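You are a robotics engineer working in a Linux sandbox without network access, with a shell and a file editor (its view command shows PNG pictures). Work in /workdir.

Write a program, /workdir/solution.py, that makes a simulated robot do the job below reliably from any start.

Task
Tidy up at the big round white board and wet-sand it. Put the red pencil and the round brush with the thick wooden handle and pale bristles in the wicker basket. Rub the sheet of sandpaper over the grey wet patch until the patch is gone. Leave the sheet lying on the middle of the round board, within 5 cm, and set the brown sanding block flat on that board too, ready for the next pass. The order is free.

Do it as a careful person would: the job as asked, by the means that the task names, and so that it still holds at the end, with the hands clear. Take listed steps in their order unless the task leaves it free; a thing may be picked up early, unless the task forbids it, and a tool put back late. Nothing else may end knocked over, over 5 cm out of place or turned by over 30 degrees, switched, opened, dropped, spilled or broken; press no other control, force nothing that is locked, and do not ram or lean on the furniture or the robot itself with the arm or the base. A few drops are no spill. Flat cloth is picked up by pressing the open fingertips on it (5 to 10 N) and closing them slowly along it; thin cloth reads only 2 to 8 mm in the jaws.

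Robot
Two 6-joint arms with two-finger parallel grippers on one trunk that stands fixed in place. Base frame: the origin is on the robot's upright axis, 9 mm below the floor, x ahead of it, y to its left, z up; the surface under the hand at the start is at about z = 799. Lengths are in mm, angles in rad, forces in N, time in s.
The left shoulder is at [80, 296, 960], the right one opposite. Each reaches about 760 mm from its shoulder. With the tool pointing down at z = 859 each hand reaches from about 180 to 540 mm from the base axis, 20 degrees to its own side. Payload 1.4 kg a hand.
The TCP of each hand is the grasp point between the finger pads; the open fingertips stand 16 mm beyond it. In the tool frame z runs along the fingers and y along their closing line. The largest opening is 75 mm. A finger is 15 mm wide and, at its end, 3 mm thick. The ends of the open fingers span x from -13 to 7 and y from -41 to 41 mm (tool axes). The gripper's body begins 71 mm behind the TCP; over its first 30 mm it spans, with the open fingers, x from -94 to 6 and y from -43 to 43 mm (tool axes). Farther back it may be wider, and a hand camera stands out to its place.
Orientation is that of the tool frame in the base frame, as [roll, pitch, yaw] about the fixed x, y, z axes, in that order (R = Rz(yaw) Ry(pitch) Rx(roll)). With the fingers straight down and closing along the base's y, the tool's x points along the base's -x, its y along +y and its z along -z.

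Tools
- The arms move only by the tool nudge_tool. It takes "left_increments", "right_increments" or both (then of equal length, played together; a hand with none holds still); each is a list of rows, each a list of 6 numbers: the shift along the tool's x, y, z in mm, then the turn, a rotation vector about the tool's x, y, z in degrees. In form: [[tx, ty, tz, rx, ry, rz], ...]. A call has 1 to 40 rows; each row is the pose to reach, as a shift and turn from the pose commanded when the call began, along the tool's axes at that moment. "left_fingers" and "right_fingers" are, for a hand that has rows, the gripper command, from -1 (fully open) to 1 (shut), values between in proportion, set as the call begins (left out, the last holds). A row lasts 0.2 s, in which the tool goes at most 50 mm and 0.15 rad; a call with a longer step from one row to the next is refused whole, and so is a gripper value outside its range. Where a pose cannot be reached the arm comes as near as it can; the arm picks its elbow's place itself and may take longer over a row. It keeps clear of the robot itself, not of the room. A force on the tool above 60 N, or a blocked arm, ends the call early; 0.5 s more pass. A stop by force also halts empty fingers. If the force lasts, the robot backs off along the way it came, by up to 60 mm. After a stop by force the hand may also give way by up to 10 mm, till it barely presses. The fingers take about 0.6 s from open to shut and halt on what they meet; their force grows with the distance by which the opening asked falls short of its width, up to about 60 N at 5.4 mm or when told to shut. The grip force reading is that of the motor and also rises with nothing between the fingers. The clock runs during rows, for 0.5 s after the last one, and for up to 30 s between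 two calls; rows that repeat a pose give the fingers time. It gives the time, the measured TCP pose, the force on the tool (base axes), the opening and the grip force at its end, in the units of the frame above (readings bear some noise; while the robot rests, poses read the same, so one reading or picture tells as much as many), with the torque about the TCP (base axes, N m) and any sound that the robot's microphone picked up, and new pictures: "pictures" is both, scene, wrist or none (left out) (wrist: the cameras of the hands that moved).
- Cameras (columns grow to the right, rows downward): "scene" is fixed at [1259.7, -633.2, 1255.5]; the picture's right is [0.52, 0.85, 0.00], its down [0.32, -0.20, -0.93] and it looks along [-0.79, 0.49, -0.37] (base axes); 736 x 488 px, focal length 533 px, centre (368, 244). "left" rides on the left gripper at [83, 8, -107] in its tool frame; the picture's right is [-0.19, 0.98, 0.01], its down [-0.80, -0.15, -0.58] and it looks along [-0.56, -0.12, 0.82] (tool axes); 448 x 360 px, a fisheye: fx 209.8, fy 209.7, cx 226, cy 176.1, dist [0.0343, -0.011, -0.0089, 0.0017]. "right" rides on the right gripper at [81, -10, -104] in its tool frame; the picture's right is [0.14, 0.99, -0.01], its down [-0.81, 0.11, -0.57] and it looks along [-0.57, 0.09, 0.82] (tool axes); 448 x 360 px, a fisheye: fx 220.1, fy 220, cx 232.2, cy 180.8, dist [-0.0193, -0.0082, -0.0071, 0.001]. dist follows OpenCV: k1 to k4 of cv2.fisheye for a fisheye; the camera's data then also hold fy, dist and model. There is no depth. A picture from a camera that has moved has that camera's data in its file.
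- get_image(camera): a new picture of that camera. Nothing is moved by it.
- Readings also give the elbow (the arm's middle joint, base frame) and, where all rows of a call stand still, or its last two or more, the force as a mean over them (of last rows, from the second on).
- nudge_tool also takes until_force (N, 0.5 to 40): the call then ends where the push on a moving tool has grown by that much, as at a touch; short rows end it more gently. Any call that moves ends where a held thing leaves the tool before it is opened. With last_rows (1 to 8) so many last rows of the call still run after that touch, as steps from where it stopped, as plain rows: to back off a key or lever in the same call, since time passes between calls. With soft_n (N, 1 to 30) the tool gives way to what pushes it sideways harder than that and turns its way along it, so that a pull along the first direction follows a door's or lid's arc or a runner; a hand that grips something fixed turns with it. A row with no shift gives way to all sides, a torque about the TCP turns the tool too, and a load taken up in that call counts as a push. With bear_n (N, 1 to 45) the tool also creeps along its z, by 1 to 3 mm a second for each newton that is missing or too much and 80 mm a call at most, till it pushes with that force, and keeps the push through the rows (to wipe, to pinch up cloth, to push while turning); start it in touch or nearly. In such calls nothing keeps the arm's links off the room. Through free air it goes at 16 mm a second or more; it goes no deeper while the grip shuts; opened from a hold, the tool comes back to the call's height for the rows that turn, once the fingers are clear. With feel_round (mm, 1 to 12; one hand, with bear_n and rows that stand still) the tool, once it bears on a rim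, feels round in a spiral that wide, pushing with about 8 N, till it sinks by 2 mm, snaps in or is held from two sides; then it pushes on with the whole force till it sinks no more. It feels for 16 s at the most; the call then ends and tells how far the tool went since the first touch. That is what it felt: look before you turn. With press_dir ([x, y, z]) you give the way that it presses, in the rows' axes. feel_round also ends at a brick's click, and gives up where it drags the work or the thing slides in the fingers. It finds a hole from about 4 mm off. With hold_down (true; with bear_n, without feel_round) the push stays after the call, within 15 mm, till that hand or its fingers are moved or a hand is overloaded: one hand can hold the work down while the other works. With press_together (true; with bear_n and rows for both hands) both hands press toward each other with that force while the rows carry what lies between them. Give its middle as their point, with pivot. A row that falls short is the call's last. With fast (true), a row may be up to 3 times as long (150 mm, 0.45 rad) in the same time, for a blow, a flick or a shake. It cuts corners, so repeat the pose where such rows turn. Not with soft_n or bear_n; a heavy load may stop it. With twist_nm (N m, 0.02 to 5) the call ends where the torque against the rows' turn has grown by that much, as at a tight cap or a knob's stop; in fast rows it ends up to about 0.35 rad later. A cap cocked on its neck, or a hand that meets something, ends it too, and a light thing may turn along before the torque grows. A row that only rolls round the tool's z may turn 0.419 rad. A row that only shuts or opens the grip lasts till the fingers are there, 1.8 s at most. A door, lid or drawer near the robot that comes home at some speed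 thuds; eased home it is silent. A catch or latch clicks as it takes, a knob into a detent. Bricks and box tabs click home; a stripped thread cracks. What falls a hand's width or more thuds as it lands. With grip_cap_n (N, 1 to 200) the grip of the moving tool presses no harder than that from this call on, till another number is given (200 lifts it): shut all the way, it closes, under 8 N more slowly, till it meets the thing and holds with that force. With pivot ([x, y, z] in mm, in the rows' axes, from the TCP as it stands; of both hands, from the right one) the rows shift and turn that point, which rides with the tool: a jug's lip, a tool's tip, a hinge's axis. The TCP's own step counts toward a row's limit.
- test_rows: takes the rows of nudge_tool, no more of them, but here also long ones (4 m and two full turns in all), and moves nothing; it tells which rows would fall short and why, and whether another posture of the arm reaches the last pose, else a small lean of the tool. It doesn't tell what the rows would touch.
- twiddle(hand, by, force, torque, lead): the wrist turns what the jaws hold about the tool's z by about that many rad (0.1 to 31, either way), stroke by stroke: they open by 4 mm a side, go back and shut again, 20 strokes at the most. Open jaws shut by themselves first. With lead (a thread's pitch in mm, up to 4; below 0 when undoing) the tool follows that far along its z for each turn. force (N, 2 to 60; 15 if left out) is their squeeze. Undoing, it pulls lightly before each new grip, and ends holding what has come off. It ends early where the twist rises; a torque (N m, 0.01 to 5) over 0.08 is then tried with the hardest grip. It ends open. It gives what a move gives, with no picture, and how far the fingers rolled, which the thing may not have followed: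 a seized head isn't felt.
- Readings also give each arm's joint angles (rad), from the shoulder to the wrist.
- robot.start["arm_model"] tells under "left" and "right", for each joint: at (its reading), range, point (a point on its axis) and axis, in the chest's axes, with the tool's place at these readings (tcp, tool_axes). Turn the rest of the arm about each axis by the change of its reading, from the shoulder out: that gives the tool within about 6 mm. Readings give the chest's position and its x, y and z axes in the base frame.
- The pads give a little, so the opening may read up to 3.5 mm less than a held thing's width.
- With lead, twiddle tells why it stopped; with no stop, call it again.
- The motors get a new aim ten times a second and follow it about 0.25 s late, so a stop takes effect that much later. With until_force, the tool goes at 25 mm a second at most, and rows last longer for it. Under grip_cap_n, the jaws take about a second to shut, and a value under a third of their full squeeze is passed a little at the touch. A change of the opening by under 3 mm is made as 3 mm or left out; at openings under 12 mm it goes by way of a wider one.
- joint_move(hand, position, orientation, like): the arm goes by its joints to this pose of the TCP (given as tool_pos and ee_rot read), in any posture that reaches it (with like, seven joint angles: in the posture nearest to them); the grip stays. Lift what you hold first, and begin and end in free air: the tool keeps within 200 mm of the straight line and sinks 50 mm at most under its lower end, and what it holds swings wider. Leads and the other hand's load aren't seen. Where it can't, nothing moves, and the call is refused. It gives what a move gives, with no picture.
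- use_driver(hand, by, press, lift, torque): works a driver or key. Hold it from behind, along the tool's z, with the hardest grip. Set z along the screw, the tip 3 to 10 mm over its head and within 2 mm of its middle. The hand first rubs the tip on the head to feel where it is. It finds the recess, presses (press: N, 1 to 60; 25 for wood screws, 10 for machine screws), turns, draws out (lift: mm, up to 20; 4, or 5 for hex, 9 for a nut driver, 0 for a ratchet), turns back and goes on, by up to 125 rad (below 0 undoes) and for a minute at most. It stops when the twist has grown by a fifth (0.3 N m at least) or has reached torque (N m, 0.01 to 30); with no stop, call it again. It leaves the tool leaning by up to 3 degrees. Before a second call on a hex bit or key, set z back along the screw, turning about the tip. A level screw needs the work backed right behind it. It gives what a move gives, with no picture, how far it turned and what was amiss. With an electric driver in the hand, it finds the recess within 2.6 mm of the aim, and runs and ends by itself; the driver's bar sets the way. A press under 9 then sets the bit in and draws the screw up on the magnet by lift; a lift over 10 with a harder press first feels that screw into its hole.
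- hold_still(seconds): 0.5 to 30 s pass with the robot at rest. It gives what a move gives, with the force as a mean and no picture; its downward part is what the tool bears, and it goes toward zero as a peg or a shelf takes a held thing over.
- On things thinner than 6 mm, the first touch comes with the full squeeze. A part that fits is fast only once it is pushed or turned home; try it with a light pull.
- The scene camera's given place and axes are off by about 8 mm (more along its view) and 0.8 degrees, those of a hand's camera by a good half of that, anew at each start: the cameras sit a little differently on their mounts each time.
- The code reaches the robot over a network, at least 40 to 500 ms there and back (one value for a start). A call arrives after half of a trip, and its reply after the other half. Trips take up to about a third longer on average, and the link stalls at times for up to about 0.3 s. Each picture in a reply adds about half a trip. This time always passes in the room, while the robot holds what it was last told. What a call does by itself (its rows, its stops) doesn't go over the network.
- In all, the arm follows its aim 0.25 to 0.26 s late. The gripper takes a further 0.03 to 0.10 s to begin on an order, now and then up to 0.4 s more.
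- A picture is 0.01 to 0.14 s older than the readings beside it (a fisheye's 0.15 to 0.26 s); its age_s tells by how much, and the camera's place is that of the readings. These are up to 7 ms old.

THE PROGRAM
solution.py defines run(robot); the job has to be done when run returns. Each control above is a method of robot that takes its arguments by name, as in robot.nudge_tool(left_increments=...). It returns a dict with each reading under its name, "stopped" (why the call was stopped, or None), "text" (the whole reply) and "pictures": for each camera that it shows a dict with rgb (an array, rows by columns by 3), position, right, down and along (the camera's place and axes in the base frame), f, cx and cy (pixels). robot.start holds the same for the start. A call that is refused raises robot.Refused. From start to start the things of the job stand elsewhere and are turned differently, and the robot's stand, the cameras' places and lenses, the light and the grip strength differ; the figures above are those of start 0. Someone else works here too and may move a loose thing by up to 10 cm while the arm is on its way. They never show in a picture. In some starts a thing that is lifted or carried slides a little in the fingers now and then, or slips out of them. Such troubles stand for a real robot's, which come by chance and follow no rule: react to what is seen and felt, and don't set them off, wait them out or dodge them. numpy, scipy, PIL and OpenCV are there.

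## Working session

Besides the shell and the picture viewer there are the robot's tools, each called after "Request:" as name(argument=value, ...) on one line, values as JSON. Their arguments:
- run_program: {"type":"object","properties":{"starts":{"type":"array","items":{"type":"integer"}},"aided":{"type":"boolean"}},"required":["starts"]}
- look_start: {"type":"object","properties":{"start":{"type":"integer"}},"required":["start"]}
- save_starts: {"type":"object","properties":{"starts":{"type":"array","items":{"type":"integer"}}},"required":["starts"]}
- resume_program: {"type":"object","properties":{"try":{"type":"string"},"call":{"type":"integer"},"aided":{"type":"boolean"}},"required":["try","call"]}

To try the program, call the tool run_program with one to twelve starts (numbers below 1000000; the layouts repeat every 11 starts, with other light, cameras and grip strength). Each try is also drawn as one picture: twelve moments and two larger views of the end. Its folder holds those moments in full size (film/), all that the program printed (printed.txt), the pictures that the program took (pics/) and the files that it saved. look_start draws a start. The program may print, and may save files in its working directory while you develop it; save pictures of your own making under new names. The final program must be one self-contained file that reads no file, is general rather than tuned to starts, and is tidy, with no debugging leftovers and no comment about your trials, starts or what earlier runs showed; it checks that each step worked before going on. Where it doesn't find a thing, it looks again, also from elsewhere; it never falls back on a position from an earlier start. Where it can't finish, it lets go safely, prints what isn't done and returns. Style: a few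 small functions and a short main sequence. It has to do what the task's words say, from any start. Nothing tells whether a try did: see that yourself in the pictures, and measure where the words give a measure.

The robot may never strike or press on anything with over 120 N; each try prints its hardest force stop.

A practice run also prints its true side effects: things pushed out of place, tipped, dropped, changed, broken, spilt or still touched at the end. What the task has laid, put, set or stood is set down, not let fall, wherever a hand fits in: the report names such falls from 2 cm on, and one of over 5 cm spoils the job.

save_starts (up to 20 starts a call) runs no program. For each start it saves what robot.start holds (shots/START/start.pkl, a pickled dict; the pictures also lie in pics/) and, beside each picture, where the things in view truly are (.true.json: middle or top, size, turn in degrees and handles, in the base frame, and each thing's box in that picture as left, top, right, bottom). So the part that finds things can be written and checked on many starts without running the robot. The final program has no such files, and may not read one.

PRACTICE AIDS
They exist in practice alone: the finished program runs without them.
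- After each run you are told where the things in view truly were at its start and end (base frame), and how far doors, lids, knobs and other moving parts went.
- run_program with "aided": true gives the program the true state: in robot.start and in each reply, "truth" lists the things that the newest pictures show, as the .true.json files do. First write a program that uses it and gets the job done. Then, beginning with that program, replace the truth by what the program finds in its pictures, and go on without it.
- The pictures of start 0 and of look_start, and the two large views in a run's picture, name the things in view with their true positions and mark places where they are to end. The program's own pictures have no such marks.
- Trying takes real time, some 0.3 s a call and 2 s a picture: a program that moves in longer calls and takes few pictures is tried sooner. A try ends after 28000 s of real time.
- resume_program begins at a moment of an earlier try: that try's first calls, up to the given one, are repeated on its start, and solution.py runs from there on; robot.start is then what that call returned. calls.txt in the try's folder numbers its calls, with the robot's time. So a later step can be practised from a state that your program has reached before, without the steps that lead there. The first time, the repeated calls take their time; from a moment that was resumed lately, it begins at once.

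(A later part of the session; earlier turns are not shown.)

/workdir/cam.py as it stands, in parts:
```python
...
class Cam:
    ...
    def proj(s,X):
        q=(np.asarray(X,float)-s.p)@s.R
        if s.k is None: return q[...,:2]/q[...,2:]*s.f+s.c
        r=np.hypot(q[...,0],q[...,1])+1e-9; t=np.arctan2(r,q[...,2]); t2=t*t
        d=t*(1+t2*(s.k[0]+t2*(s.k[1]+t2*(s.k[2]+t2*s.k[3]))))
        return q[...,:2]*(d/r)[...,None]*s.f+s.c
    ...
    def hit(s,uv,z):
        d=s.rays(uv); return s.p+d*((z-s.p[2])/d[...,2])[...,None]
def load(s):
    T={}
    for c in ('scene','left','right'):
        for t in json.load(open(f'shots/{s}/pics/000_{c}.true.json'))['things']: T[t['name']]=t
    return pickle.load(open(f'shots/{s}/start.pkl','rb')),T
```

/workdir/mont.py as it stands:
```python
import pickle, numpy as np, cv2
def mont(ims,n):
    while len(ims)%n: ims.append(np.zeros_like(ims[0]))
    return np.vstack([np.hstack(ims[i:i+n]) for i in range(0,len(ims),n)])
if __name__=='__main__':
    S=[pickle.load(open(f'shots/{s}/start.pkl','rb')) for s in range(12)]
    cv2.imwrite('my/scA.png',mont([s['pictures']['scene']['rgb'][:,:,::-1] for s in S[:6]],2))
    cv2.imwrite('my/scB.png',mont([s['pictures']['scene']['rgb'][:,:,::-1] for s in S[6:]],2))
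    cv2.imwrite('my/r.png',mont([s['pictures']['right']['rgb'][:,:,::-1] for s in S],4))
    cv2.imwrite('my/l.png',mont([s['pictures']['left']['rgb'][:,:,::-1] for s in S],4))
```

View /workdir/runs/002_start0/film.png

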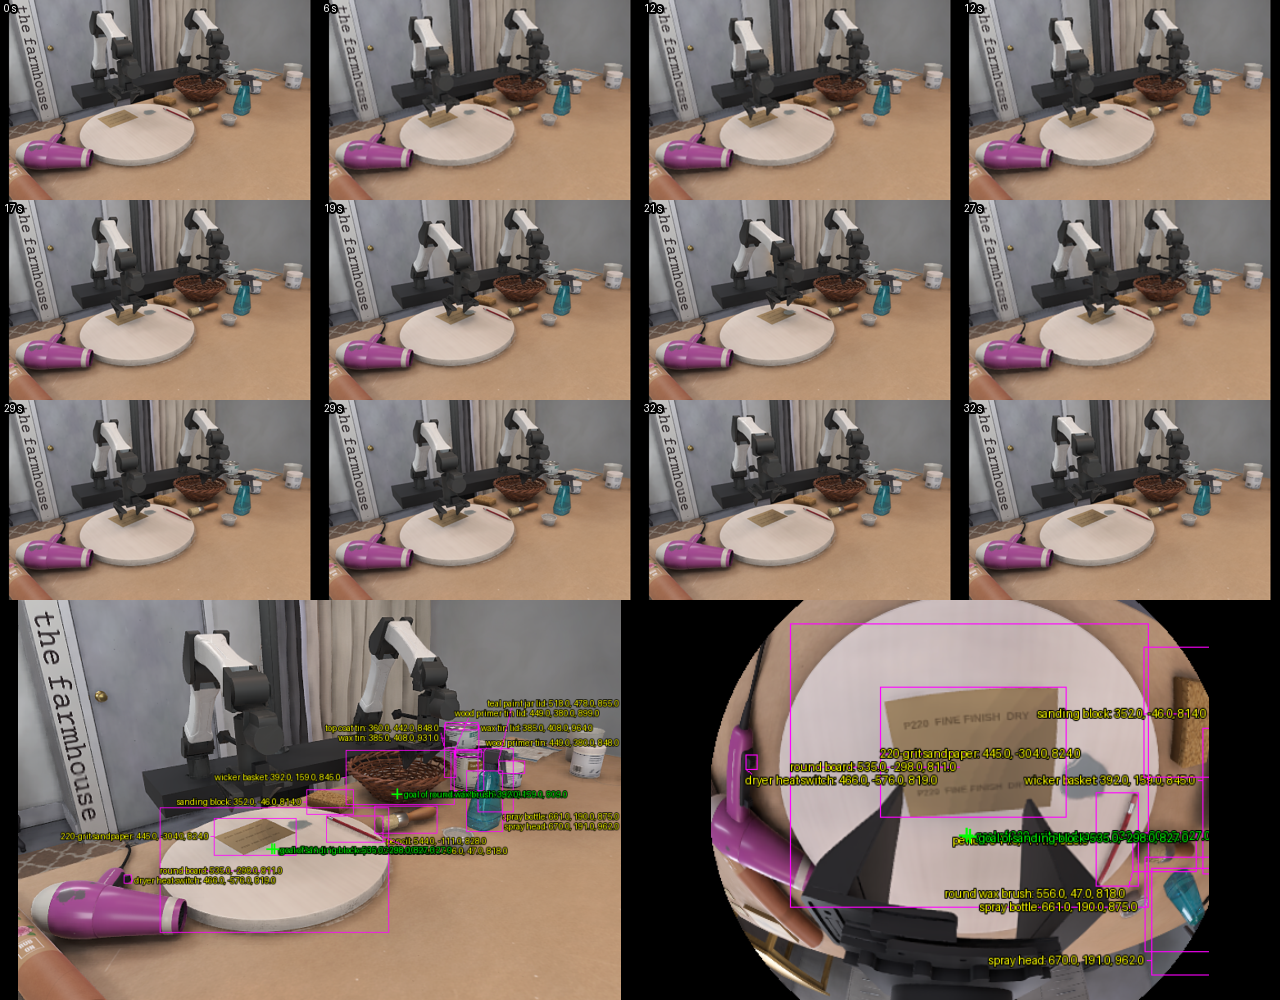

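```bash
cd /workdir && cat > kin.py <<'E'
import numpy as np
from scipy.spatial.transform import Rotation as Rot
UPPER, FORE, FORE_BEND, WRIST, HAND = 264.0, 252.3, 0.2401, 73.9, np.array([44.0, 0.0, 166.4])
LOW = np.array([-2.5, -1.5, 0.035, -1.536, -1.5, -2.059]); HIGH = np.array([2.5, 2.05, 3.05, 1.536, 1.5, 2.059])
def turn(axis, a): return Rot.from_euler(axis, np.asarray(a, float)[..., None] if len(axis)==1 else a).as_matrix()
def fk(base, q):
    a, b, c = q[1], q[1] + q[2] - FORE_BEND, q[1] + q[2] + q[3]
    flat = np.array([20.0, 0, 0]) + sum(l * np.array([np.sin(t), 0, np.cos(t)]) for l, t in ((UPPER, a), (FORE, b), (WRIST, c)))
    R = turn('z', q[0]) @ turn('YXZ', [c, q[4], q[5]])
    return base + turn('z', q[0]) @ flat + R @ HAND, R
def ik(base, p, R):
    w = p - R @ HAND - base
    q0 = np.arctan2(w[..., 1], w[..., 0])
    M = turn('z', -q0) @ R
    c = np.arctan2(M[..., 0, 2], M[..., 2, 2]) % (2 * np.pi)
    r, h = np.hypot(w[..., 0], w[..., 1]) - 20 - WRIST * np.sin(c), w[..., 2] - WRIST * np.cos(c)
    bend = np.arccos(np.clip((r * r + h * h - UPPER ** 2 - FORE ** 2) / (2 * UPPER * FORE), -1, 1))
    q1 = np.arctan2(r, h) - np.arctan2(FORE * np.sin(bend), UPPER + FORE * np.cos(bend))
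    q2 = bend + FORE_BEND
    return np.stack([q0, q1, q2, c - q1 - q2, -np.arcsin(M[..., 1, 2]), np.arctan2(M[..., 1, 0], M[..., 1, 1])], -1)
E
cat > t1.py <<'E'
from kin import *
from cam import *
np.set_printoptions(precision=3,suppress=True,linewidth=200)
B={'right':np.array([60,-300,960.]),'left':np.array([60,300,960.])}
for s in (0,1,8,9):
    st,T=load(s)
    for h in B:
        p=np.array(st[h+'_tool_pos']);R=turn('xyz',st[h+'_ee_rot'])
        q=ik(B[h],p,R); print(q,st[h+'_joint angles'],fk(B[h],q)[0]-p)
# min lean to grasp
DOWN=np.diag([-1.,1,-1])
for s in range(11):
    st,T=load(s); out=[]
    for n,rolls in (('pencil',[0]),('round wax brush',range(-30,31,5)),('sanding block',[0])):
      for h in B:
        t=T[n]; g=np.array([(t['yaw']+f,ph,ro) for f in (0,180) for ph in range(-60,61,5) for ro in rolls],float)
        R=turn('ZXY',np.radians(g[:,[0,2,1]]*[1,1,-1]))@DOWN
        q=ik(B[h],np.array(t['centre'])+[0,0,10],R)
        ok=((q>LOW+.05)&(q<HIGH-.05)).all(1)&(q[:,2]>.24+.45)
        if ok.any():
            i=np.argmin(np.where(ok,R[:,2,2],9)); out.append(f'{n[-6:]} {h[0]} ph{g[i,1]:.0f} ro{g[i,2]:.0f} q6 {np.degrees(q[i,5]):.0f}')
    print(s,' | '.join(out))
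st,T=load(0); c=Cam(st['pictures']['right']); print(c.hit([321,204],824), Cam(st['pictures']['scene']).hit([[343,274],[537,300]],np.array([824,805])))
E
python3 t1.py
```

```text
Traceback (most recent call last):
  File "/workdir/t1.py", line 9, in <module>
    q=ik(B[h],p,R); print(q,st[h+'_joint angles'],fk(B[h],q)[0]-p)
  File "/workdir/kin.py", line 20, in ik
    return np.stack([q0, q1, q2, c - q1 - q2, -np.arcsin(M[..., 1, 2]), np.arctan2(M[..., 1, 0], M[..., 1, 1])], -1)
           ~~~~~~~~^^^^^^^^^^^^^^^^^^^^^^^^^^^^^^^^^^^^^^^^^^^^^^^^^^^^^^^^^^^^^^^^^^^^^^^^^^^^^^^^^^^^^^^^^^^^^^^^^
ValueError: all input arrays must have the same shape
```

```bash
cd /workdir && python3 - <<'E'
s=open('kin.py').read()
s=s.replace("def turn(axis, a): return Rot.from_euler(axis, np.asarray(a, float)[..., None] if len(axis)==1 else a).as_matrix()","def turn(axis, a): return Rot.from_euler(axis, a).as_matrix()")
open('kin.py','w').write(s)
E
python3 t1.py
```

```text
[-0.001  0.465  1.63   1.042 -0.007 -0.007] [0.0, 0.466, 0.0, 1.628, 1.044, 1.564, -0.005] [0. 0. 0.]
[-0.203  0.458  1.636  1.045 -0.006 -0.204] [0.202, 0.459, 0.0, 1.635, 1.045, 1.578, 0.204] [-0.  0. -0.]
[-1.082  0.406  1.712  1.026 -0.003 -1.079] [-1.082, 0.407, 0.0, 1.712, 1.026, 1.567, -1.077] [ 0. -0.  0.]
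[0.001 0.467 1.627 1.046 0.009 0.006] [0.0, 0.468, 0.0, 1.627, 1.047, 1.562, -0.005] [-0.  0.  0.]
[-1.082  0.431  1.695  1.016  0.012 -1.081] [-1.082, 0.431, 0.0, 1.695, 1.014, 1.583, -1.08] [0. 0. 0.]
[0.005 0.466 1.628 1.047 0.009 0.006] [-0.005, 0.468, 0.0, 1.627, 1.047, 1.562, -0.005] [ 0.  0. -0.]
[-0.005  0.468  1.628  1.046 -0.007 -0.005] [-0.005, 0.468, 0.0, 1.63, 1.044, 1.564, -0.005] [ 0.  0. -0.]
[ 0.004  0.911  0.933  1.293 -0.007  0.003] [-0.003, 0.909, 0.0, 0.934, 1.292, 1.578, -0.003] [-0.  0.  0.]
0 pencil r ph15 ro0 q6 12 | pencil l ph60 ro0 q6 -40 |  brush r ph15 ro-25 q6 -53 |  brush l ph0 ro-10 q6 -112 |  block r ph0 ro0 q6 19 |  block l ph0 ro0 q6 105
1 pencil r ph15 ro0 q6 -31 |  brush r ph5 ro0 q6 -2 |  block r ph0 ro0 q6 -25
2 pencil r ph10 ro0 q6 -0 |  brush r ph25 ro-25 q6 -55 |  brush l ph-5 ro-20 q6 -106 |  block r ph0 ro0 q6 38 |  block l ph0 ro0 q6 -42
3 pencil r ph0 ro0 q6 21 | pencil l ph55 ro0 q6 -32 |  brush r ph-5 ro5 q6 113 |  brush l ph15 ro20 q6 54 |  block r ph0 ro0 q6 40 |  block l ph0 ro0 q6 -56
4 pencil r ph0 ro0 q6 35 | pencil l ph55 ro0 q6 -17 |  brush r ph10 ro-20 q6 -48 |  brush l ph0 ro-20 q6 -109 |  block r ph0 ro0 q6 40 |  block l ph0 ro0 q6 -47
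5 pencil r ph0 ro0 q6 -24 |  brush r ph15 ro-25 q6 -54 |  brush l ph0 ro-30 q6 -107 |  block r ph0 ro0 q6 42 |  block l ph10 ro0 q6 -39
6 pencil r ph5 ro0 q6 -8 |  brush r ph0 ro25 q6 107 |  brush l ph20 ro15 q6 51 |  block r ph0 ro0 q6 24 |  block l ph0 ro0 q6 -69
7 pencil r ph5 ro0 q6 -3 |  brush r ph20 ro-25 q6 -52 |  brush l ph0 ro-15 q6 -108 |  block r ph0 ro0 q6 32 |  block l ph0 ro0 q6 -55
8 pencil r ph0 ro0 q6 10 |  brush r ph0 ro0 q6 92 |  block r ph0 ro0 q6 15 |  block l ph60 ro0 q6 -51
9 pencil r ph20 ro0 q6 17 | pencil l ph55 ro0 q6 -35 |  brush r ph40 ro-30 q6 -50 |  brush l ph0 ro-20 q6 -95 |  block r ph0 ro0 q6 23 |  block l ph0 ro0 q6 109
10 pencil r ph0 ro0 q6 7 |  brush r ph10 ro-10 q6 -47 |  brush l ph-10 ro-10 q6 -108 |  block r ph0 ro0 q6 47 |  block l ph0 ro0 q6 -43
[ 445.904 -193.766  824.   ] [[ 454.962 -192.748  824.   ]
 [ 697.214   69.131  805.   ]]
```

```bash
cd /workdir && cat > lib1.py <<'E'
import pickle
from scipy.spatial.transform import Slerp
np.set_printoptions(precision=1, suppress=True, linewidth=200)
DOWN=np.diag([-1.,1,-1]); UP=np.array([0,0,1.])
LOG=[]; TR={}
OUT=open('out.txt','w')
def say(*a): print(*a,file=OUT,flush=True)
def ori(yaw,pitch=0,roll=0): return turn('ZXY',np.radians([yaw,roll,-pitch]))@DOWN
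class Arm:
    def __init__(s,robot,side):
        s.robot,s.side=robot,side; s.r=robot.start; s.p,s.R=s.pose()
        s.base=np.array([60,300 if side=='left' else -300,960.])
        for t in robot.start.get('truth',[]): TR[t['name']]=t
    def pose(s): return np.array(s.r[s.side+'_tool_pos']),turn('xyz',s.r[s.side+'_ee_rot'])
    def play(s,poses,tag='',width=None,**kw):
        for i in range(0,len(poses),40):
            part=poses[i:i+40]
            rows=[[float(x) for x in (*(s.R.T@(p-s.p)),*Rot.from_matrix(s.R.T@R).as_rotvec(degrees=True))] for p,R in part]
            a={s.side+'_increments':rows,**kw}
            if i+40<len(poses): a.pop('pictures',None)
            if width is not None: a[s.side+'_fingers']=1-width/37.5
            r=s.r=s.robot.nudge_tool(**a); s.p,s.R=part[-1]; p,R=s.pose()
            for t in r.get('truth',[]) or []: TR[t['name']]=t
            say(s.side[0],tag,'t%.0f'%r['t'],p,'e',p-s.p,np.degrees(Rot.from_matrix(R@s.R.T).as_rotvec()),'F',r[s.side+'_contact_force'],'w',r[s.side+'_width'],r[s.side+'_gripper_force'],r['stopped'] or '')
            LOG.append(dict(r,tag=tag,side=s.side,cp=s.p.copy(),cR=s.R.copy(),TR=dict(TR)))
            if r['stopped']: s.p,s.R=p,R; return
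    def line(s,p,R=None,step=25,hold=0,**kw):
        R=s.R if R is None else R; w=Rot.from_matrix(s.R.T@R).as_rotvec(); p=np.array(p,float)
        n=int(max(1,np.ceil(np.linalg.norm(p-s.p)/step),np.ceil(np.linalg.norm(w)/.1)))
        s.play([(s.p+(p-s.p)*i/n,s.R@Rot.from_rotvec(w*i/n).as_matrix()) for i in [*range(1,n+1)]+[n]*hold],**kw)
    def swing(s,p,R,hold=1,**kw):
        p=np.array(p,float); a,b=ik(s.base,s.p,s.R),ik(s.base,p,R)
        if (b<LOW).any() or (b>HIGH).any() or b[2]<.3: say('UNREACH',b.round(2).tolist())
        b=np.clip(b,LOW,HIGH)
        for n in range(1,200):
            P=[fk(s.base,a+(b-a)*i/n) for i in range(n+1)]
            if all(np.linalg.norm(x[0]-y[0])<35 and Rot.from_matrix(x[1].T@y[1]).magnitude()<.12 for x,y in zip(P,P[1:])): break
        s.play(P[1:]+P[-1:]*hold,**kw)
    def out(s,az,r,z): return np.array([*(s.base[:2]+r*np.array([np.cos(np.radians(az)),np.sin(np.radians(az))])),z])
def C(n): return np.array(TR[n]['centre'])
def run(robot):
    try: main(robot)
    finally: pickle.dump(LOG,open('log.pkl','wb'))
E
cat kin.py lib1.py > solution.py; cat >> solution.py <<'E'
def main(robot):
    a,l=Arm(robot,'right'),Arm(robot,'left'); z=824
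    l.line(l.p+UP*120); l.swing(l.out(-15,330,1060),ori(-15,20),pictures='wrist',tag='survey')
    b=C('wicker basket')
    l.swing(b+[0,0,100],ori(0),width=0,pictures='wrist')
    for dx in (0,40,60,80,100):
        l.line([b[0]+dx,b[1],910]); l.line([b[0]+dx,b[1],805+max(0,dx-60)*.7],step=8,tag='probe%d'%dx,hold=1); l.line([b[0]+dx,b[1],910])
    l.line(l.p+UP*90); l.swing(l.out(30,300,1080),ori(30,20))
    a.line(a.p+UP*100)
    for az in (0,25,50): a.swing(a.out(az,360,1060),ori(az,20),pictures='wrist',tag='survey')
    a.swing(a.out(-20,450,960),ori(-20+90,0),pictures='scene',tag='side')
    a.swing(a.out(-20,450,960),ori(-20,5),pictures='scene',tag='front')
    p=C('pencil'); R=ori(9,20)
    a.swing(p+UP*120,R,pictures='wrist',tag='hover'); a.line(p+UP*50,width=40,pictures='wrist',tag='low',hold=1)
    a.line(p-UP*3,step=8,hold=1,tag='touch',pictures='wrist'); a.line(a.p,width=0,hold=4,tag='shut',pictures='wrist'); a.line(p+UP*130,step=12,tag='lift',pictures='both'); say(TR['pencil'])
    R=ori(0,20,-20)
    a.swing([b[0],b[1],950],R,pictures='both',tag='over')
    for h in (870,850,840,830,820,810): a.line([b[0],b[1],h],step=10,tag='down',hold=1,pictures='scene'); say(TR['pencil'])
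    a.line(a.p,width=30,hold=3); a.line(a.p+UP*160,pictures='both',tag='left');say(TR['pencil'],TR['wicker basket'])
    c=C('220-grit sandpaper'); R=ori(9); q=np.array([450,-192,z-5])
    a.swing(c+UP*120,R,pictures='wrist',width=50); a.line(c+UP*40); a.line(c-UP*6,step=8,tag='press')
    a.line(q+[0,15,0],step=15,pictures='wrist'); a.line(c-UP*6,step=15,pictures='wrist',tag='pass1')
    for k in range(3):
        a.line(q,step=15)
        a.play([(q+[35*np.sin(t),35*np.cos(t),0],R) for t in np.arange(30)*2*np.pi/10],tag='rub')
        a.line(c-UP*6,step=15,pictures='wrist',tag='pass'); say(TR['220-grit sandpaper'])
    a.line(c+UP*120,pictures='both')
E
```

```text
(no output)
```

Request:
run_program(starts=[0], aided=true)

```text
start 0: the program crashed; ended at 78 s after 41 calls; force stops 0; side effects: none; picture: runs/003_start0/film.png
truly, at the start (base frame, mm): pencil middle [544.0, -111.0, 828.0], turned 9.0 degrees; wicker basket middle [392.0, 159.0, 845.0], turned 98.0 degrees; round wax brush middle [556.0, 47.0, 818.0], turned -92.0 degrees; 220-grit sandpaper middle [426.0, -341.0, 825.0], its own corners [[494.0, -402.0, 824.0], [472.0, -263.0, 824.0], [358.0, -281.0, 824.0], [380.0, -420.0, 824.0]], 100% lying open; round board middle [535.0, -298.0, 811.0], turned 95.0 degrees; sanding block middle [352.0, -46.0, 814.0], turned -160.0 degrees; wood primer tin lid middle [449.0, 380.0, 899.0], turned 53.0 degrees; wood primer tin middle [449.0, 380.0, 848.0], turned 53.0 degrees; wax tin middle [385.0, 408.0, 931.0], turned 87.0 degrees; wax tin lid middle [385.0, 408.0, 964.0], turned 87.0 degrees; top coat tin lid middle [360.0, 442.0, 899.0], turned 75.0 degrees; top coat tin middle [360.0, 442.0, 848.0], turned 75.0 degrees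; spray bottle middle [661.0, 190.0, 875.0], turned 95.0 degrees; teal paint jar lid middle [518.0, 478.0, 855.0], turned 108.0 degrees; spray head middle [670.0, 191.0, 962.0], turned 95.0 degrees; teal paint jar middle [518.0, 478.0, 829.0], turned 108.0 degrees
truly, at the end (base frame, mm): pencil middle [376.0, 111.0, 830.0], turned -2.0 degrees; wicker basket middle [367.0, 125.0, 845.0], turned 102.0 degrees; round wax brush middle [570.0, 45.0, 818.0], turned -95.0 degrees; 220-grit sandpaper middle [426.0, -341.0, 825.0], its own corners [[494.0, -402.0, 824.0], [472.0, -263.0, 824.0], [358.0, -281.0, 824.0], [380.0, -420.0, 824.0]], 100% lying open; round board middle [535.0, -298.0, 811.0], turned 95.0 degrees; sanding block middle [352.0, -46.0, 814.0], turned -160.0 degrees; wax tin lid middle [384.0, 411.0, 964.0], turned 87.0 degrees; top coat tin lid middle [360.0, 442.0, 899.0], turned 75.0 degrees; wax tin middle [384.0, 411.0, 931.0], turned 87.0 degrees; dark wax jar lid middle [351.0, 544.0, 874.0], turned -104.0 degrees; top coat tin middle [360.0, 442.0, 848.0], turned 75.0 degrees; wood primer tin lid middle [449.0, 380.0, 899.0], turned 53.0 degrees; dark wax jar middle [351.0, 544.0, 839.0], turned -104.0 degrees; wood primer tin middle [449.0, 380.0, 848.0], turned 53.0 degrees; teal paint jar lid middle [518.0, 478.0, 855.0], turned 108.0 degrees; teal paint jar middle [518.0, 478.0, 829.0], turned 108.0 degrees
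truly, parts that move: dryer heat switch slides from 0 (shut) to 14 (open) mm: 14 at the start, 14 to 14 on the way, 14 at the end; spray trigger turns from 0 (shut) to 18 (open) degrees: -0 at the start, -0 to -0 on the way, -0 at the end; dryer speed switch slides from 0 (shut) to 14 (open) mm: 0 at the start, 0 to 0 on the way, 0 at the end
Traceback (most recent call last):
  File "solution.py", line 62, in run
    try: main(robot)
         ~~~~^^^^^^^
  File "solution.py", line 84, in main
    a.swing(c+UP*120,R,pictures='wrist',width=50); a.line(c+UP*40); a.line(c-UP*6,step=8,tag='press')
    ~~~~~~~^^^^^^^^^^^^^^^^^^^^^^^^^^^^^^^^^^^^^^
  File "solution.py", line 58, in swing
    s.play(P[1:]+P[-1:]*hold,**kw)
    ~~~~~~^^^^^^^^^^^^^^^^^^^^^^^^
  File "solution.py", line 42, in play
    r=s.r=s.robot.nudge_tool(**a); s.p,s.R=part[-1]; p,R=s.pose()
          ~~~~~~~~~~~~~~~~~~^^^^^
Refused: row 1 steps farther than a row can; nothing moved
```

```bash
cd /workdir && cut -c1-190 runs/003_start0/out.txt | sed "s/'size': \[[^]]*\], //; s/  */ /g"; cat > show.py <<'E'
import sys,pickle,cv2,numpy as np
from mont import mont
L=pickle.load(open(sys.argv[1]+'/log.pkl','rb')); cam=sys.argv[2]; ims=[]
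for i,r in enumerate(L):
    for k,p in r['pictures'].items():
        if (k=='scene')==(cam=='scene') and (len(sys.argv)<4 or any(r['tag'].startswith(t) for t in sys.argv[3:])):
            im=p['rgb'][:,:,::-1].copy(); cv2.putText(im,f"{i} {r['tag']}",(3,14),0,.5,(0,255,0),1); ims.append(im)
cv2.imwrite('my/a.png' if cam!='scene' else 'my/b.png',mont(ims,2 if cam=='scene' else 4))
E
python3 show.py runs/003_start0 wrist; python3 - <<'E'
import pickle,cv2,numpy as np
from mont import mont
from cam import *
L=pickle.load(open('runs/003_start0/log.pkl','rb')); ims=[]
for r in [r for r in L if r['tag'] in('side','front','lift')]+[r for r in L if r['tag']=='down'][-1:]:
    c=Cam(r['pictures']['scene']); u=c.proj(np.array(r['right_tool_pos'])+[0,0,70])
    ims.append(cv2.resize(cv2.getRectSubPix(c.rgb[:,:,::-1].copy(),(180,180),tuple(u)),None,fx=2.5,fy=2.5,interpolation=cv2.INTER_CUBIC))
cv2.imwrite('my/b.png',(255*(mont(ims,4)/255.)**.65).astype('uint8'))
E
```

```text
l t2 [ 386.1 225.2 1001.1] e [-2. 0.8 -4.7] [ 0.2 0.6 -0.1] F [-3.9, 0.2, -4.0] w 75.0 0.1 
l survey t3 [ 379.2 215.4 1057.5] e [ 0.4 0.8 -2.5] [0.2 0.8 0.6] F [2.0, -0.5, 0.9] w 75.0 0.1 
l t5 [391.4 160.9 946.7] e [-0.6 1.9 1.7] [-0.1 -0.4 -0.1] F [-4.5, 2.5, -0.8] w 0.0 46.0 
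l t6 [392.5 158.4 913.9] e [ 0.5 -0.6 3.9] [-0.3 -0.7 -0.1] F [0.2, 1.2, 1.2] w 0.0 45.8 
l probe0 t10 [400.2 157.2 823.9] e [ 8.2 -1.8 18.9] [-0.6 -2.6 0.1] F [-1.9, 0.3, 8.0] w 0.0 45.9 
l t11 [390.3 161. 903. ] e [-1.7 2. -7. ] [ 0.6 0.7 -0. ] F [-1.7, 0.8, -2.6] w 0.0 45.6 
l t12 [429.9 158.5 909.8] e [-2.1 -0.5 -0.2] [ 0.2 -0.6 0.1] F [-7.7, 2.2, -1.9] w 0.0 46.1 
l probe40 t16 [438. 154.5 826.6] e [ 6. -4.5 21.6] [-1. -2.1 0.1] F [-1.0, 0.0, 7.1] w 0.0 46.1 
l t18 [429.3 157.7 901.2] e [-2.7 -1.3 -8.8] [0. 0.9 0.1] F [-4.7, 0.6, -2.7] w 0.0 46.0 
l t18 [450.2 157.1 912. ] e [-1.8 -1.9 2. ] [-0.5 -0.7 0.1] F [-11.6, 3.1, -2.0] w 0.0 46.0 
l probe60 t22 [458.2 156.5 823.4] e [ 6.2 -2.5 18.4] [-0.4 -2.4 0.1] F [-0.7, 0.3, 5.1] w 0.0 46.5 
l t24 [450.9 158.6 902.1] e [-1.1 -0.4 -7.9] [0.5 0.8 0. ] F [-4.9, 1.6, -2.8] w 0.0 45.8 
l t24 [471.9 156.1 914.2] e [-0.1 -2.9 4.2] [ 0. -0.9 0. ] F [-12.8, 3.1, -2.8] w 0.0 46.0 
l probe80 t28 [474.5 157.4 838.7] e [ 2.5 -1.6 19.7] [-0.3 -1.3 0.1] F [-0.6, -0.6, 5.0] w 0.0 46.1 
l t29 [473.5 157.6 911.1] e [ 1.5 -1.4 1.1] [-0.1 -0.6 0.1] F [-7.9, 1.7, -2.8] w 0.0 46.5 
l t30 [487.7 157.2 913.1] e [-4.3 -1.8 3.1] [-0.1 -0.7 0.1] F [-13.1, 2.8, -3.0] w 0.0 46.1 
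l probe100 t33 [482.7 157.9 837.9] e [-9.3 -1.1 4.9] [0.1 0.3 0.1] F [6.8, -2.7, 3.8] w 0.0 45.8 
l t34 [484. 157.6 910.3] e [-8. -1.4 0.3] [-0.2 -0.4 0.1] F [-12.0, 4.1, -2.5] w 0.0 46.0 
l t35 [482.5 157.9 917.7] e [ -9.5 -1.1 -82.3] [-0.2 -0.4 0.1] F [-5.5, 2.5, -2.4] w 0.0 46.4 
l t38 [311.5 452.7 994.6] e [ -8.3 2.7 -85.4] [-0.3 -0. 0.3] F [3.6, 1.2, 1.9] w 0.0 45.9 
r t40 [ 397.7 -300.4 981.2] e [ 0.1 -0.8 -3.5] [-0. 0.6 -0.1] F [-1.3, 0.6, -1.1] w 75.0 0.1 
r survey t41 [ 420.7 -300. 1055.1] e [ 0.7 0. -4.9] [0.1 1.1 0.1] F [1.7, -0.1, 0.0] w 75.0 0.0 
r survey t43 [ 386.7 -147.4 1058. ] e [ 0.4 0.5 -2. ] [0.2 0.7 0. ] F [-0.3, -0.9, -1.0] w 75.0 0.0 
r survey t45 [ 292.6 -24.1 1057.7] e [ 1.2 0.1 -2.3] [-0. 0.4 -0.3] F [1.7, 1.2, -0.1] w 75.0 0.0 
UNREACH [-0.25, 0.78, 0.82, 1.54, -0.0, -1.47]
r side t49 [ 480.9 -453.7 962.9] e [-2.8 0.4 2.9] [-0.3 -0.3 -0.3] F [-6.4, 1.0, -2.1] w 75.0 0.1 
UNREACH [-0.35, 0.99, 0.43, 1.64, 0.0, -0.0]
r front t53 [ 511.8 -462.4 959.5] e [4.8 0.3 0.6] [-0.6 -1.2 0.7] F [0.7, 0.4, -0.2] w 75.0 0.1 
r hover t56 [ 545. -109.1 953.7] e [1. 1.9 5.7] [ 0.4 -0.6 0.2] F [-6.0, -3.4, -1.3] w 75.0 0.1 
r low t57 [ 546.3 -108.2 878.7] e [2.3 2.8 0.7] [0.3 0.1 0.2] F [7.9, 3.8, 2.0] w 40.0 0.1 
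r touch t60 [ 544.3 -110.3 842.7] e [ 0.3 0.7 17.7] [ 0.4 -0.5 0.2] F [7.3, 3.6, 8.5] w 39.8 0.1 
r shut t61 [ 547.7 -108. 842.8] e [ 3.7 3. 17.8] [ 1. -1.6 0.3] F [3.4, 1.5, 4.0] w 6.4 60.1 
r lift t64 [ 542.4 -110.7 955.8] e [-1.6 0.3 -2.2] [ 0.4 -0.2 0.2] F [-3.1, -1.0, -1.3] w 6.4 59.9 
{'name': 'pencil', 'centre': [539.0, -112.0, 938.0], 'yaw': 8.0, 'tilt': 3, 'foot_top_z': [931.0, 944.0]}
UNREACH [1.02, 1.21, 0.24, 1.8, 0.48, 0.99]
r over t67 [368.7 118.9 905.6] e [2.1 1.5 2.6] [ 0.8 -0.3 0.3] F [1.6, 1.5, 0.2] w 6.4 59.8 
r down t68 [368.3 117.9 900.4] e [-23.7 -41.1 30.4] [ 0.1 -0. 0.2] F [-3.1, -5.9, 0.0] w 6.4 59.9 
{'name': 'pencil', 'centre': [373.0, 110.0, 882.0], 'yaw': -2.0, 'tilt': 10, 'foot_top_z': [866.0, 897.0]}
r down t69 [369.7 119.2 878.8] e [-22.3 -39.8 28.8] [ 0.1 -0.2 0.1] F [3.5, 7.3, 1.3] w 6.4 60.2 
{'name': 'pencil', 'centre': [375.0, 112.0, 860.0], 'yaw': -2.0, 'tilt': 10, 'foot_top_z': [845.0, 876.0]}
r down t70 [369.8 118.6 869.3] e [-22.2 -40.4 29.3] [ 0. -0.2 0.2] F [1.0, 1.0, -0.2] w 6.4 60.3 
{'name': 'pencil', 'centre': [375.0, 111.0, 851.0], 'yaw': -2.0, 'tilt': 10, 'foot_top_z': [835.0, 867.0]}
r down t72 [369.9 118.2 859. ] e [-22.1 -40.8 29. ] [ 0. -0.4 0.1] F [4.5, 6.5, 1.3] w 6.4 60.1 
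{'name': 'pencil', 'centre': [375.0, 111.0, 841.0], 'yaw': -2.0, 'tilt': 9, 'foot_top_z': [825.0, 856.0]}
r down t73 [370.2 117.4 849. ] e [-21.8 -41.6 29. ] [ 0. -0.6 0. ] F [1.3, 4.3, 0.8] w 6.4 59.8 
{'name': 'pencil', 'centre': [376.0, 110.0, 831.0], 'yaw': -2.0, 'tilt': 9, 'foot_top_z': [815.0, 846.0]}
r down t74 [370.8 118. 848.1] e [-21.2 -41. 38.1] [ 0.3 -0.8 0. ] F [3.6, 8.2, 4.6] w 6.4 59.9 
{'name': 'pencil', 'centre': [376.0, 111.0, 830.0], 'yaw': -2.0, 'tilt': 9, 'foot_top_z': [814.0, 846.0]}
r t76 [371. 117.8 848.3] e [-21. -41.2 38.3] [ 0.2 -0.8 -0.1] F [0.3, 0.5, -0.6] w 30.4 0.0 
r left t78 [367.8 115.1 914.1] e [-24.2 -43.9 -55.9] [ 0.3 -0.5 0.1] F [0.8, -0.5, 0.0] w 30.4 0.1 
{'name': 'pencil', 'centre': [376.0, 111.0, 830.0], 'yaw': -2.0, 'tilt': 9, 'foot_top_z': [814.0, 846.0]} {'name': 'wicker basket', 'centre': [367.0, 125.0, 845.0]
```

View /workdir/my/a.png

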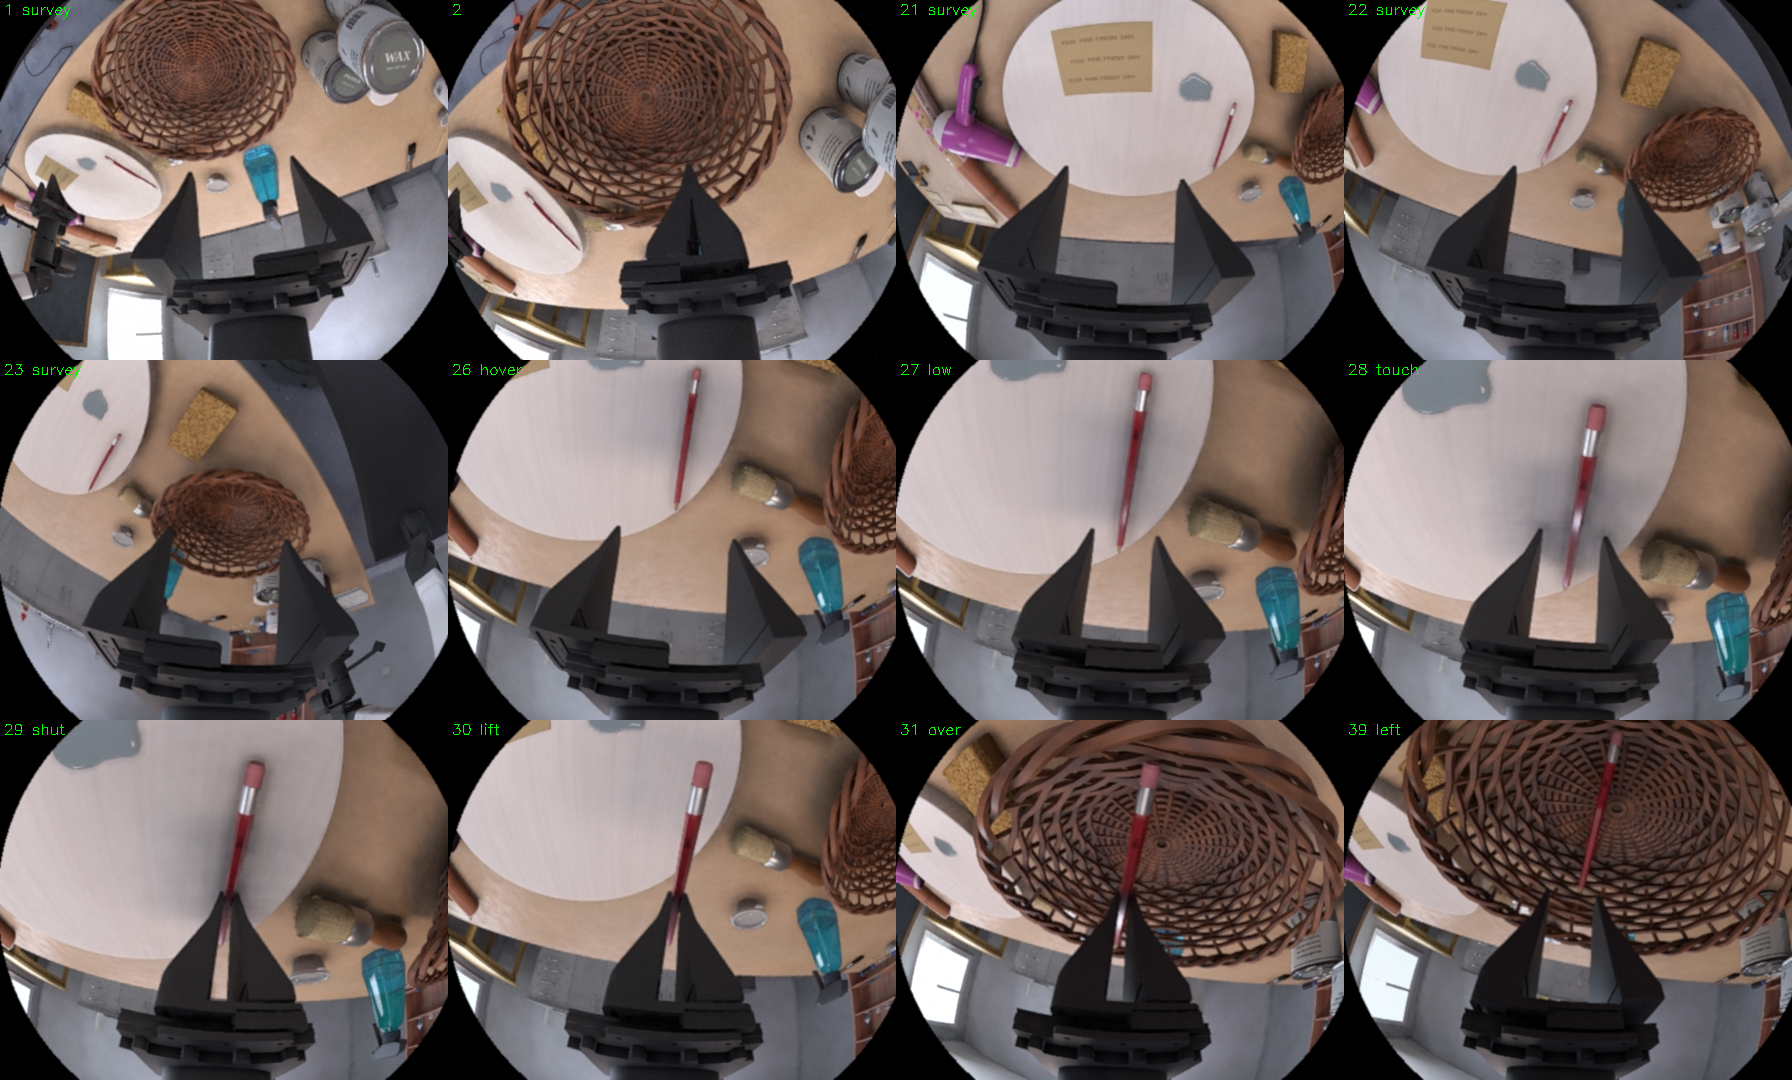

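View /workdir/my/b.png

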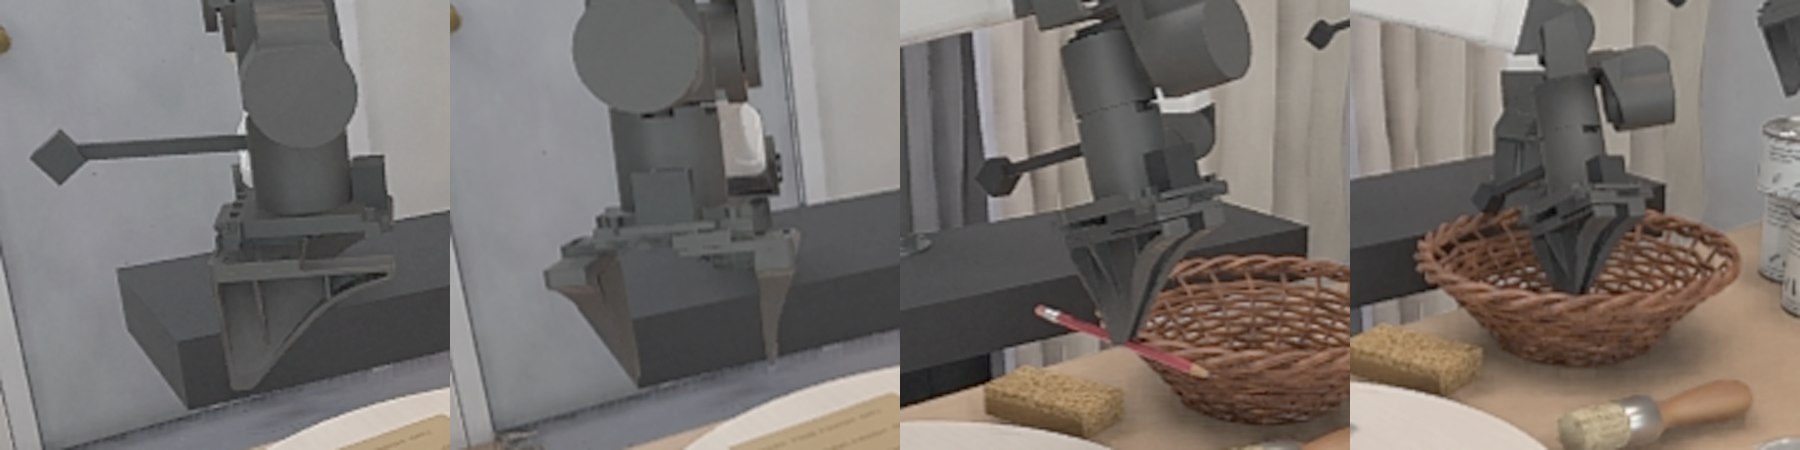

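```bash
cd /workdir && python3 - <<'E'
import pickle
from kin import *
np.set_printoptions(precision=3,suppress=True,linewidth=200)
L=pickle.load(open('runs/003_start0/log.pkl','rb'))
for i in (12,15,18,24,25,26,31,32,39):
    r=L[i]; B=np.array([60,300 if r['side']=='left' else -300,960.])
    print(i,r[r['side']+'_joint angles'],ik(B,r['cp'],r['cR']),[x for x in r['text'].split('\n') if not x.startswith(('left_','right_','chest','t:')) and 'allow a turn' not in x])
print([k for k in L[18]])
E
cat > t2.py <<'E'
from cam import *
from kin import *
from scipy.optimize import least_squares
from scipy.ndimage import map_coordinates
import sys
np.set_printoptions(precision=1,suppress=True,linewidth=200)
def truepose(pic,T):
    c=Cam(pic); p0,R0=c.p.copy(),c.R.copy(); b=T['round board']; z=b['foot_top_z'][1]
    g=cv2.GaussianBlur(np.log(c.rgb[...,2].astype(np.float32)+8),(0,0),.8); v=c.rgb.max(2).astype(float)
    a=np.linspace(0,2*np.pi,160,endpoint=False); N=np.c_[np.cos(a),np.sin(a),0*a]; P=np.array([*b['centre'][:2],z])+228.5*N
    K=np.array(T['220-grit sandpaper']['corners']); K[:,2]=z+.5
    for i in range(4):
        e=K[(i+1)%4]-K[i]; m=K.mean(0)-(K[i]+e/2); m/=np.linalg.norm(m)
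        P=np.r_[P,K[i]+np.linspace(.1,.9,15)[:,None]*e]; N=np.r_[N,np.tile(m,(15,1))]
    x=np.zeros(6)
    def setp(x): c.p=p0+x[:3]; c.R=Rot.from_rotvec(x[3:]/57.3).as_matrix()@R0
    for w in (20,14,8,4,3):
        u=c.proj(P); t=c.proj(P+np.cross(N,[0,0,1]))-u; n=np.c_[-t[:,1],t[:,0]]; n/=np.linalg.norm(n,axis=1)[:,None]; n*=np.sign(((c.proj(P+N)-u)*n).sum(1))[:,None]
        s=np.arange(-w,w+.01,.25); U=u[:,None]+n[:,None]*s[:,None]
        f=lambda im,U: map_coordinates(im,[U[...,1],U[...,0]],order=1,cval=np.nan)
        d=f(g,U-n[:,None])-f(g,U+n[:,None]); d[~(f(v,U+3*n[:,None])>70)]=0; d=np.nan_to_num(d)
        j=d.argmax(1); ok=d.max(1)>.1; E=U[np.arange(len(P)),j]
        def res(x): setp(x); return np.r_[((c.proj(P)-E)*n).sum(1)[ok],x[:3]/30,x[3:]/8]
        r=least_squares(res,x,loss='cauchy',f_scale=w/6); x=r.x; setp(x)
    return c,x,ok[:160].sum(),ok[160:].sum(),np.median(abs(r.fun))
def rep(tag,r,side,T):
    c,x,n1,n2,e=truepose(r['pictures'][side],T); c0=Cam(r['pictures'][side]); p=np.array(r[side+'_tool_pos']); R=turn('xyz',r[side+'_ee_rot'])
    pt=c.p+c.R@c0.R.T@(p-c0.p)
    print(tag,'dcam',x[:3],'rot',x[3:],'in tool',x[3:]@R,'dtcp',pt-p,n1,n2,round(e,2))
if __name__=='__main__':
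    for s in (0,2,3,4,5,6,7,9,10,11,13,14,15,16,17,18):
        st,T=load(s); rep(s,st,'right',T)
    for r in pickle.load(open('runs/003_start0/log.pkl','rb')):
        if r['tag']=='survey': rep('sv',r,r['side'],r['TR'])
E
python3 t2.py
```

```text
12 [0.307, 0.88, 0.0, 0.824, 1.422, 1.576, 0.309] [-0.3    0.897  0.812  1.432  0.    -0.3  ] []
15 [0.295, 1.007, 0.0, 0.592, 1.529, 1.573, 0.297] [-0.288  1.081  0.465  1.596  0.    -0.288] ['left hand out of reach, approached as far as the arm can: row 1 (row 1: joint 4 at its end (1 is at the shoulder); short by 6.0 mm and 0.0 rad)']
18 [0.295, 0.979, 0.0, 0.63, 1.525, 1.569, 0.297] [-0.288  1.039  0.24   1.862  0.    -0.288] ['left hand out of reach, approached as far as the arm can: row 1 (row 1: joint 4 at its end (1 is at the shoulder); short by 12.0 mm and 0.0 rad)']
24 [-0.25, 0.756, 0.0, 0.853, 1.524, 1.576, -1.466] [-0.252  0.778  0.824  1.536  0.    -1.473] []
25 [-0.344, 0.977, 0.0, 0.445, 1.506, 1.573, -0.007] [-0.349  0.987  0.426  1.536  0.    -0.   ] []
26 [0.38, 1.035, 0.0, 0.37, 1.384, 1.642, 0.209] [0.379 1.008 0.446 1.347 0.075 0.209] []
31 [1.019, 1.161, 0.0, 0.33, 1.478, 2.046, 0.979] [1.022 1.21  0.24  1.536 0.477 0.986] []
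32 [1.019, 1.161, 0.0, 0.351, 1.468, 2.046, 0.979] [1.022 1.297 0.24  1.449 0.477 0.986] ['right hand out of reach, approached as far as the arm can: row 1 (row 1: joint 4 at its end (1 is at the shoulder); short by 9.0 mm and 0.0 rad)']
39 [1.019, 1.18, 0.0, 0.255, 1.538, 2.053, 0.981] [1.022 1.132 0.24  1.614 0.477 0.986] ['right hand out of reach, approached as far as the arm can: row 4 (row 4: joint 4 at its end (1 is at the shoulder); short by 21.0 mm and 0.0 rad)']
['stopped', 'text', 't', 'left_tool_pos', 'left_ee_rot', 'left_contact_force', 'left_ft_torque', 'left_width', 'left_gripper_force', 'left_joint angles', 'left_elbow', 'left hand out of reach, approached as far as the arm can', 'right_tool_pos', 'right_ee_rot', 'right_contact_force', 'right_ft_torque', 'right_width', 'right_gripper_force', 'right_joint angles', 'right_elbow', "left joints allow a turn about the tool's z of", 'chest position', 'chest axes', 'truth', 'pictures', 'tag', 'side', 'cp', 'cR', 'TR']
0 dcam [1.2 5.4 5.1] rot [-0.9  1.3 -1.8] in tool [0.9 1.2 1.8] dtcp [-0.8  1.3  3.2] 95 55 0.22
2 dcam [  3.    3.9 -11.3] rot [ 0.1 -3.4 -3.4] in tool [-0.2 -3.4  3.4] dtcp [ 9.3 -1.1 -6. ] 105 54 0.23
3 dcam [ 3.3 -3.5 11.6] rot [-0.2  0.4  0. ] in tool [ 0.2  0.4 -0. ] dtcp [ 2.5 -3.8 11. ] 90 60 0.23
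4 dcam [ 6.1  7.4 -0.4] rot [ 0.3  0.9 -3.8] in tool [-0.3  0.8  3.8] dtcp [ 5.5  2.8 -1.6] 86 60 0.21
5 dcam [-6.1 -2.2 15.5] rot [-0.1  1.   1.4] in tool [ 0.1  1.  -1.4] dtcp [-8.2 -0.5 14. ] 111 60 0.24
6 dcam [-1.9 -5.1  4.8] rot [0.6 0.9 1.9] in tool [-0.6  0.9 -1.9] dtcp [-3.7 -1.3  3.5] 99 58 0.21
7 dcam [7.4 2.6 9.3] rot [-0.7  4.2 -0.3] in tool [0.7 4.2 0.3] dtcp [-0.6  0.9  3. ] 88 57 0.24
9 dcam [-0.4 -0.9  1.6] rot [ 0.2 -1.1 -0.1] in tool [-0.2 -1.1  0.1] dtcp [ 1.7 -0.8  3.2] 84 44 0.21
10 dcam [-14.7  -0.3  -0.2] rot [ 0.4 -6.3  1.3] in tool [-0.4 -6.3 -1.3] dtcp [-4.3  2.5  9.9] 84 44 0.23
11 dcam [2.3 6.3 2.6] rot [-0.5  0.7 -1.1] in tool [0.5 0.7 1.1] dtcp [1.2 3.8 1.6] 91 54 0.23
13 dcam [-6.1  2.3 -4.9] rot [-0.2 -3.4 -3.5] in tool [ 0.2 -3.4  3.5] dtcp [ 0.3 -3.1  0. ] 97 55 0.24
14 dcam [2.9 6.5 2.6] rot [-0.6  0.8  0.2] in tool [ 0.6  0.8 -0.2] dtcp [1.4 5.7 1.4] 57 40 0.21
15 dcam [4.6 6.6 0.6] rot [ 0.3  1.3 -4.2] in tool [-0.2  1.2  4.2] dtcp [ 2.8  1.2 -1.2] 96 60 0.24
16 dcam [-6.8  0.8  5.9] rot [-0.4  1.5  1.8] in tool [ 0.4  1.5 -1.8] dtcp [-9.9  2.6  3.8] 120 60 0.24
17 dcam [-7.2 -4.5 11.6] rot [0.1 0.4 2.1] in tool [-0.1  0.4 -2.1] dtcp [-8.3 -1.3 11. ] 103 57 0.23
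18 dcam [ 6.6  5.9 10.1] rot [ 0.1  3.8 -0.7] in tool [-0.1  3.8  0.7] dtcp [-0.5  5.   4.4] 95 56 0.25
sv dcam [-15.  -46.9  47.7] rot [4.8 4.  4.7] in tool [-5.1  5.1 -3.2] dtcp [-18.1 -31.5  37.9] 124 50 0.89
sv dcam [-0.5  4.6  4.8] rot [-0.1  1.6 -2. ] in tool [0.8 1.6 1.8] dtcp [-2.2  0.6  1.6] 135 60 0.23
sv dcam [1.  4.4 6.9] rot [-1.2  1.5 -2.4] in tool [1.2 1.9 2.1] dtcp [ 1.3 -1.3  3.2] 109 47 0.22
sv dcam [-3.3 -3.2  0.5] rot [-1.9  0.2 -1.3] in tool [1.5 1.6 0.8] dtcp [-1.5 -7.1 -2.7] 73 11 0.13
```

```bash
cd /workdir && cat kin.py lib1.py > solution.py; cat >> solution.py <<'E'
def main(robot):
    a=Arm(robot,'right'); z=819
    c=C('220-grit sandpaper'); R=ori(3); q=np.array([404,-242,z-5])
    a.swing(c+UP*120,R,pictures='wrist',width=50); a.line(c+UP*40); a.line(c-UP*6,step=8,tag='press')
    a.line(q+[0,15,0],step=15,pictures='wrist'); a.line(c-UP*6,step=15,pictures='wrist',tag='pass1',hold=1)
    for k in range(4):
        a.line(q,step=15)
        a.play([(q+[35*np.sin(t),35*np.cos(t),0],R) for t in np.arange(20)*2*np.pi/10],tag='rub')
        a.line(c-UP*6,step=15,pictures='wrist',tag='pass',hold=1); say(TR['220-grit sandpaper']['centre'],TR['220-grit sandpaper']['own_corners'][:2],C('round board'))
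    a.line(c+UP*120,pictures='wrist')
E
```

```text
(no output)
```

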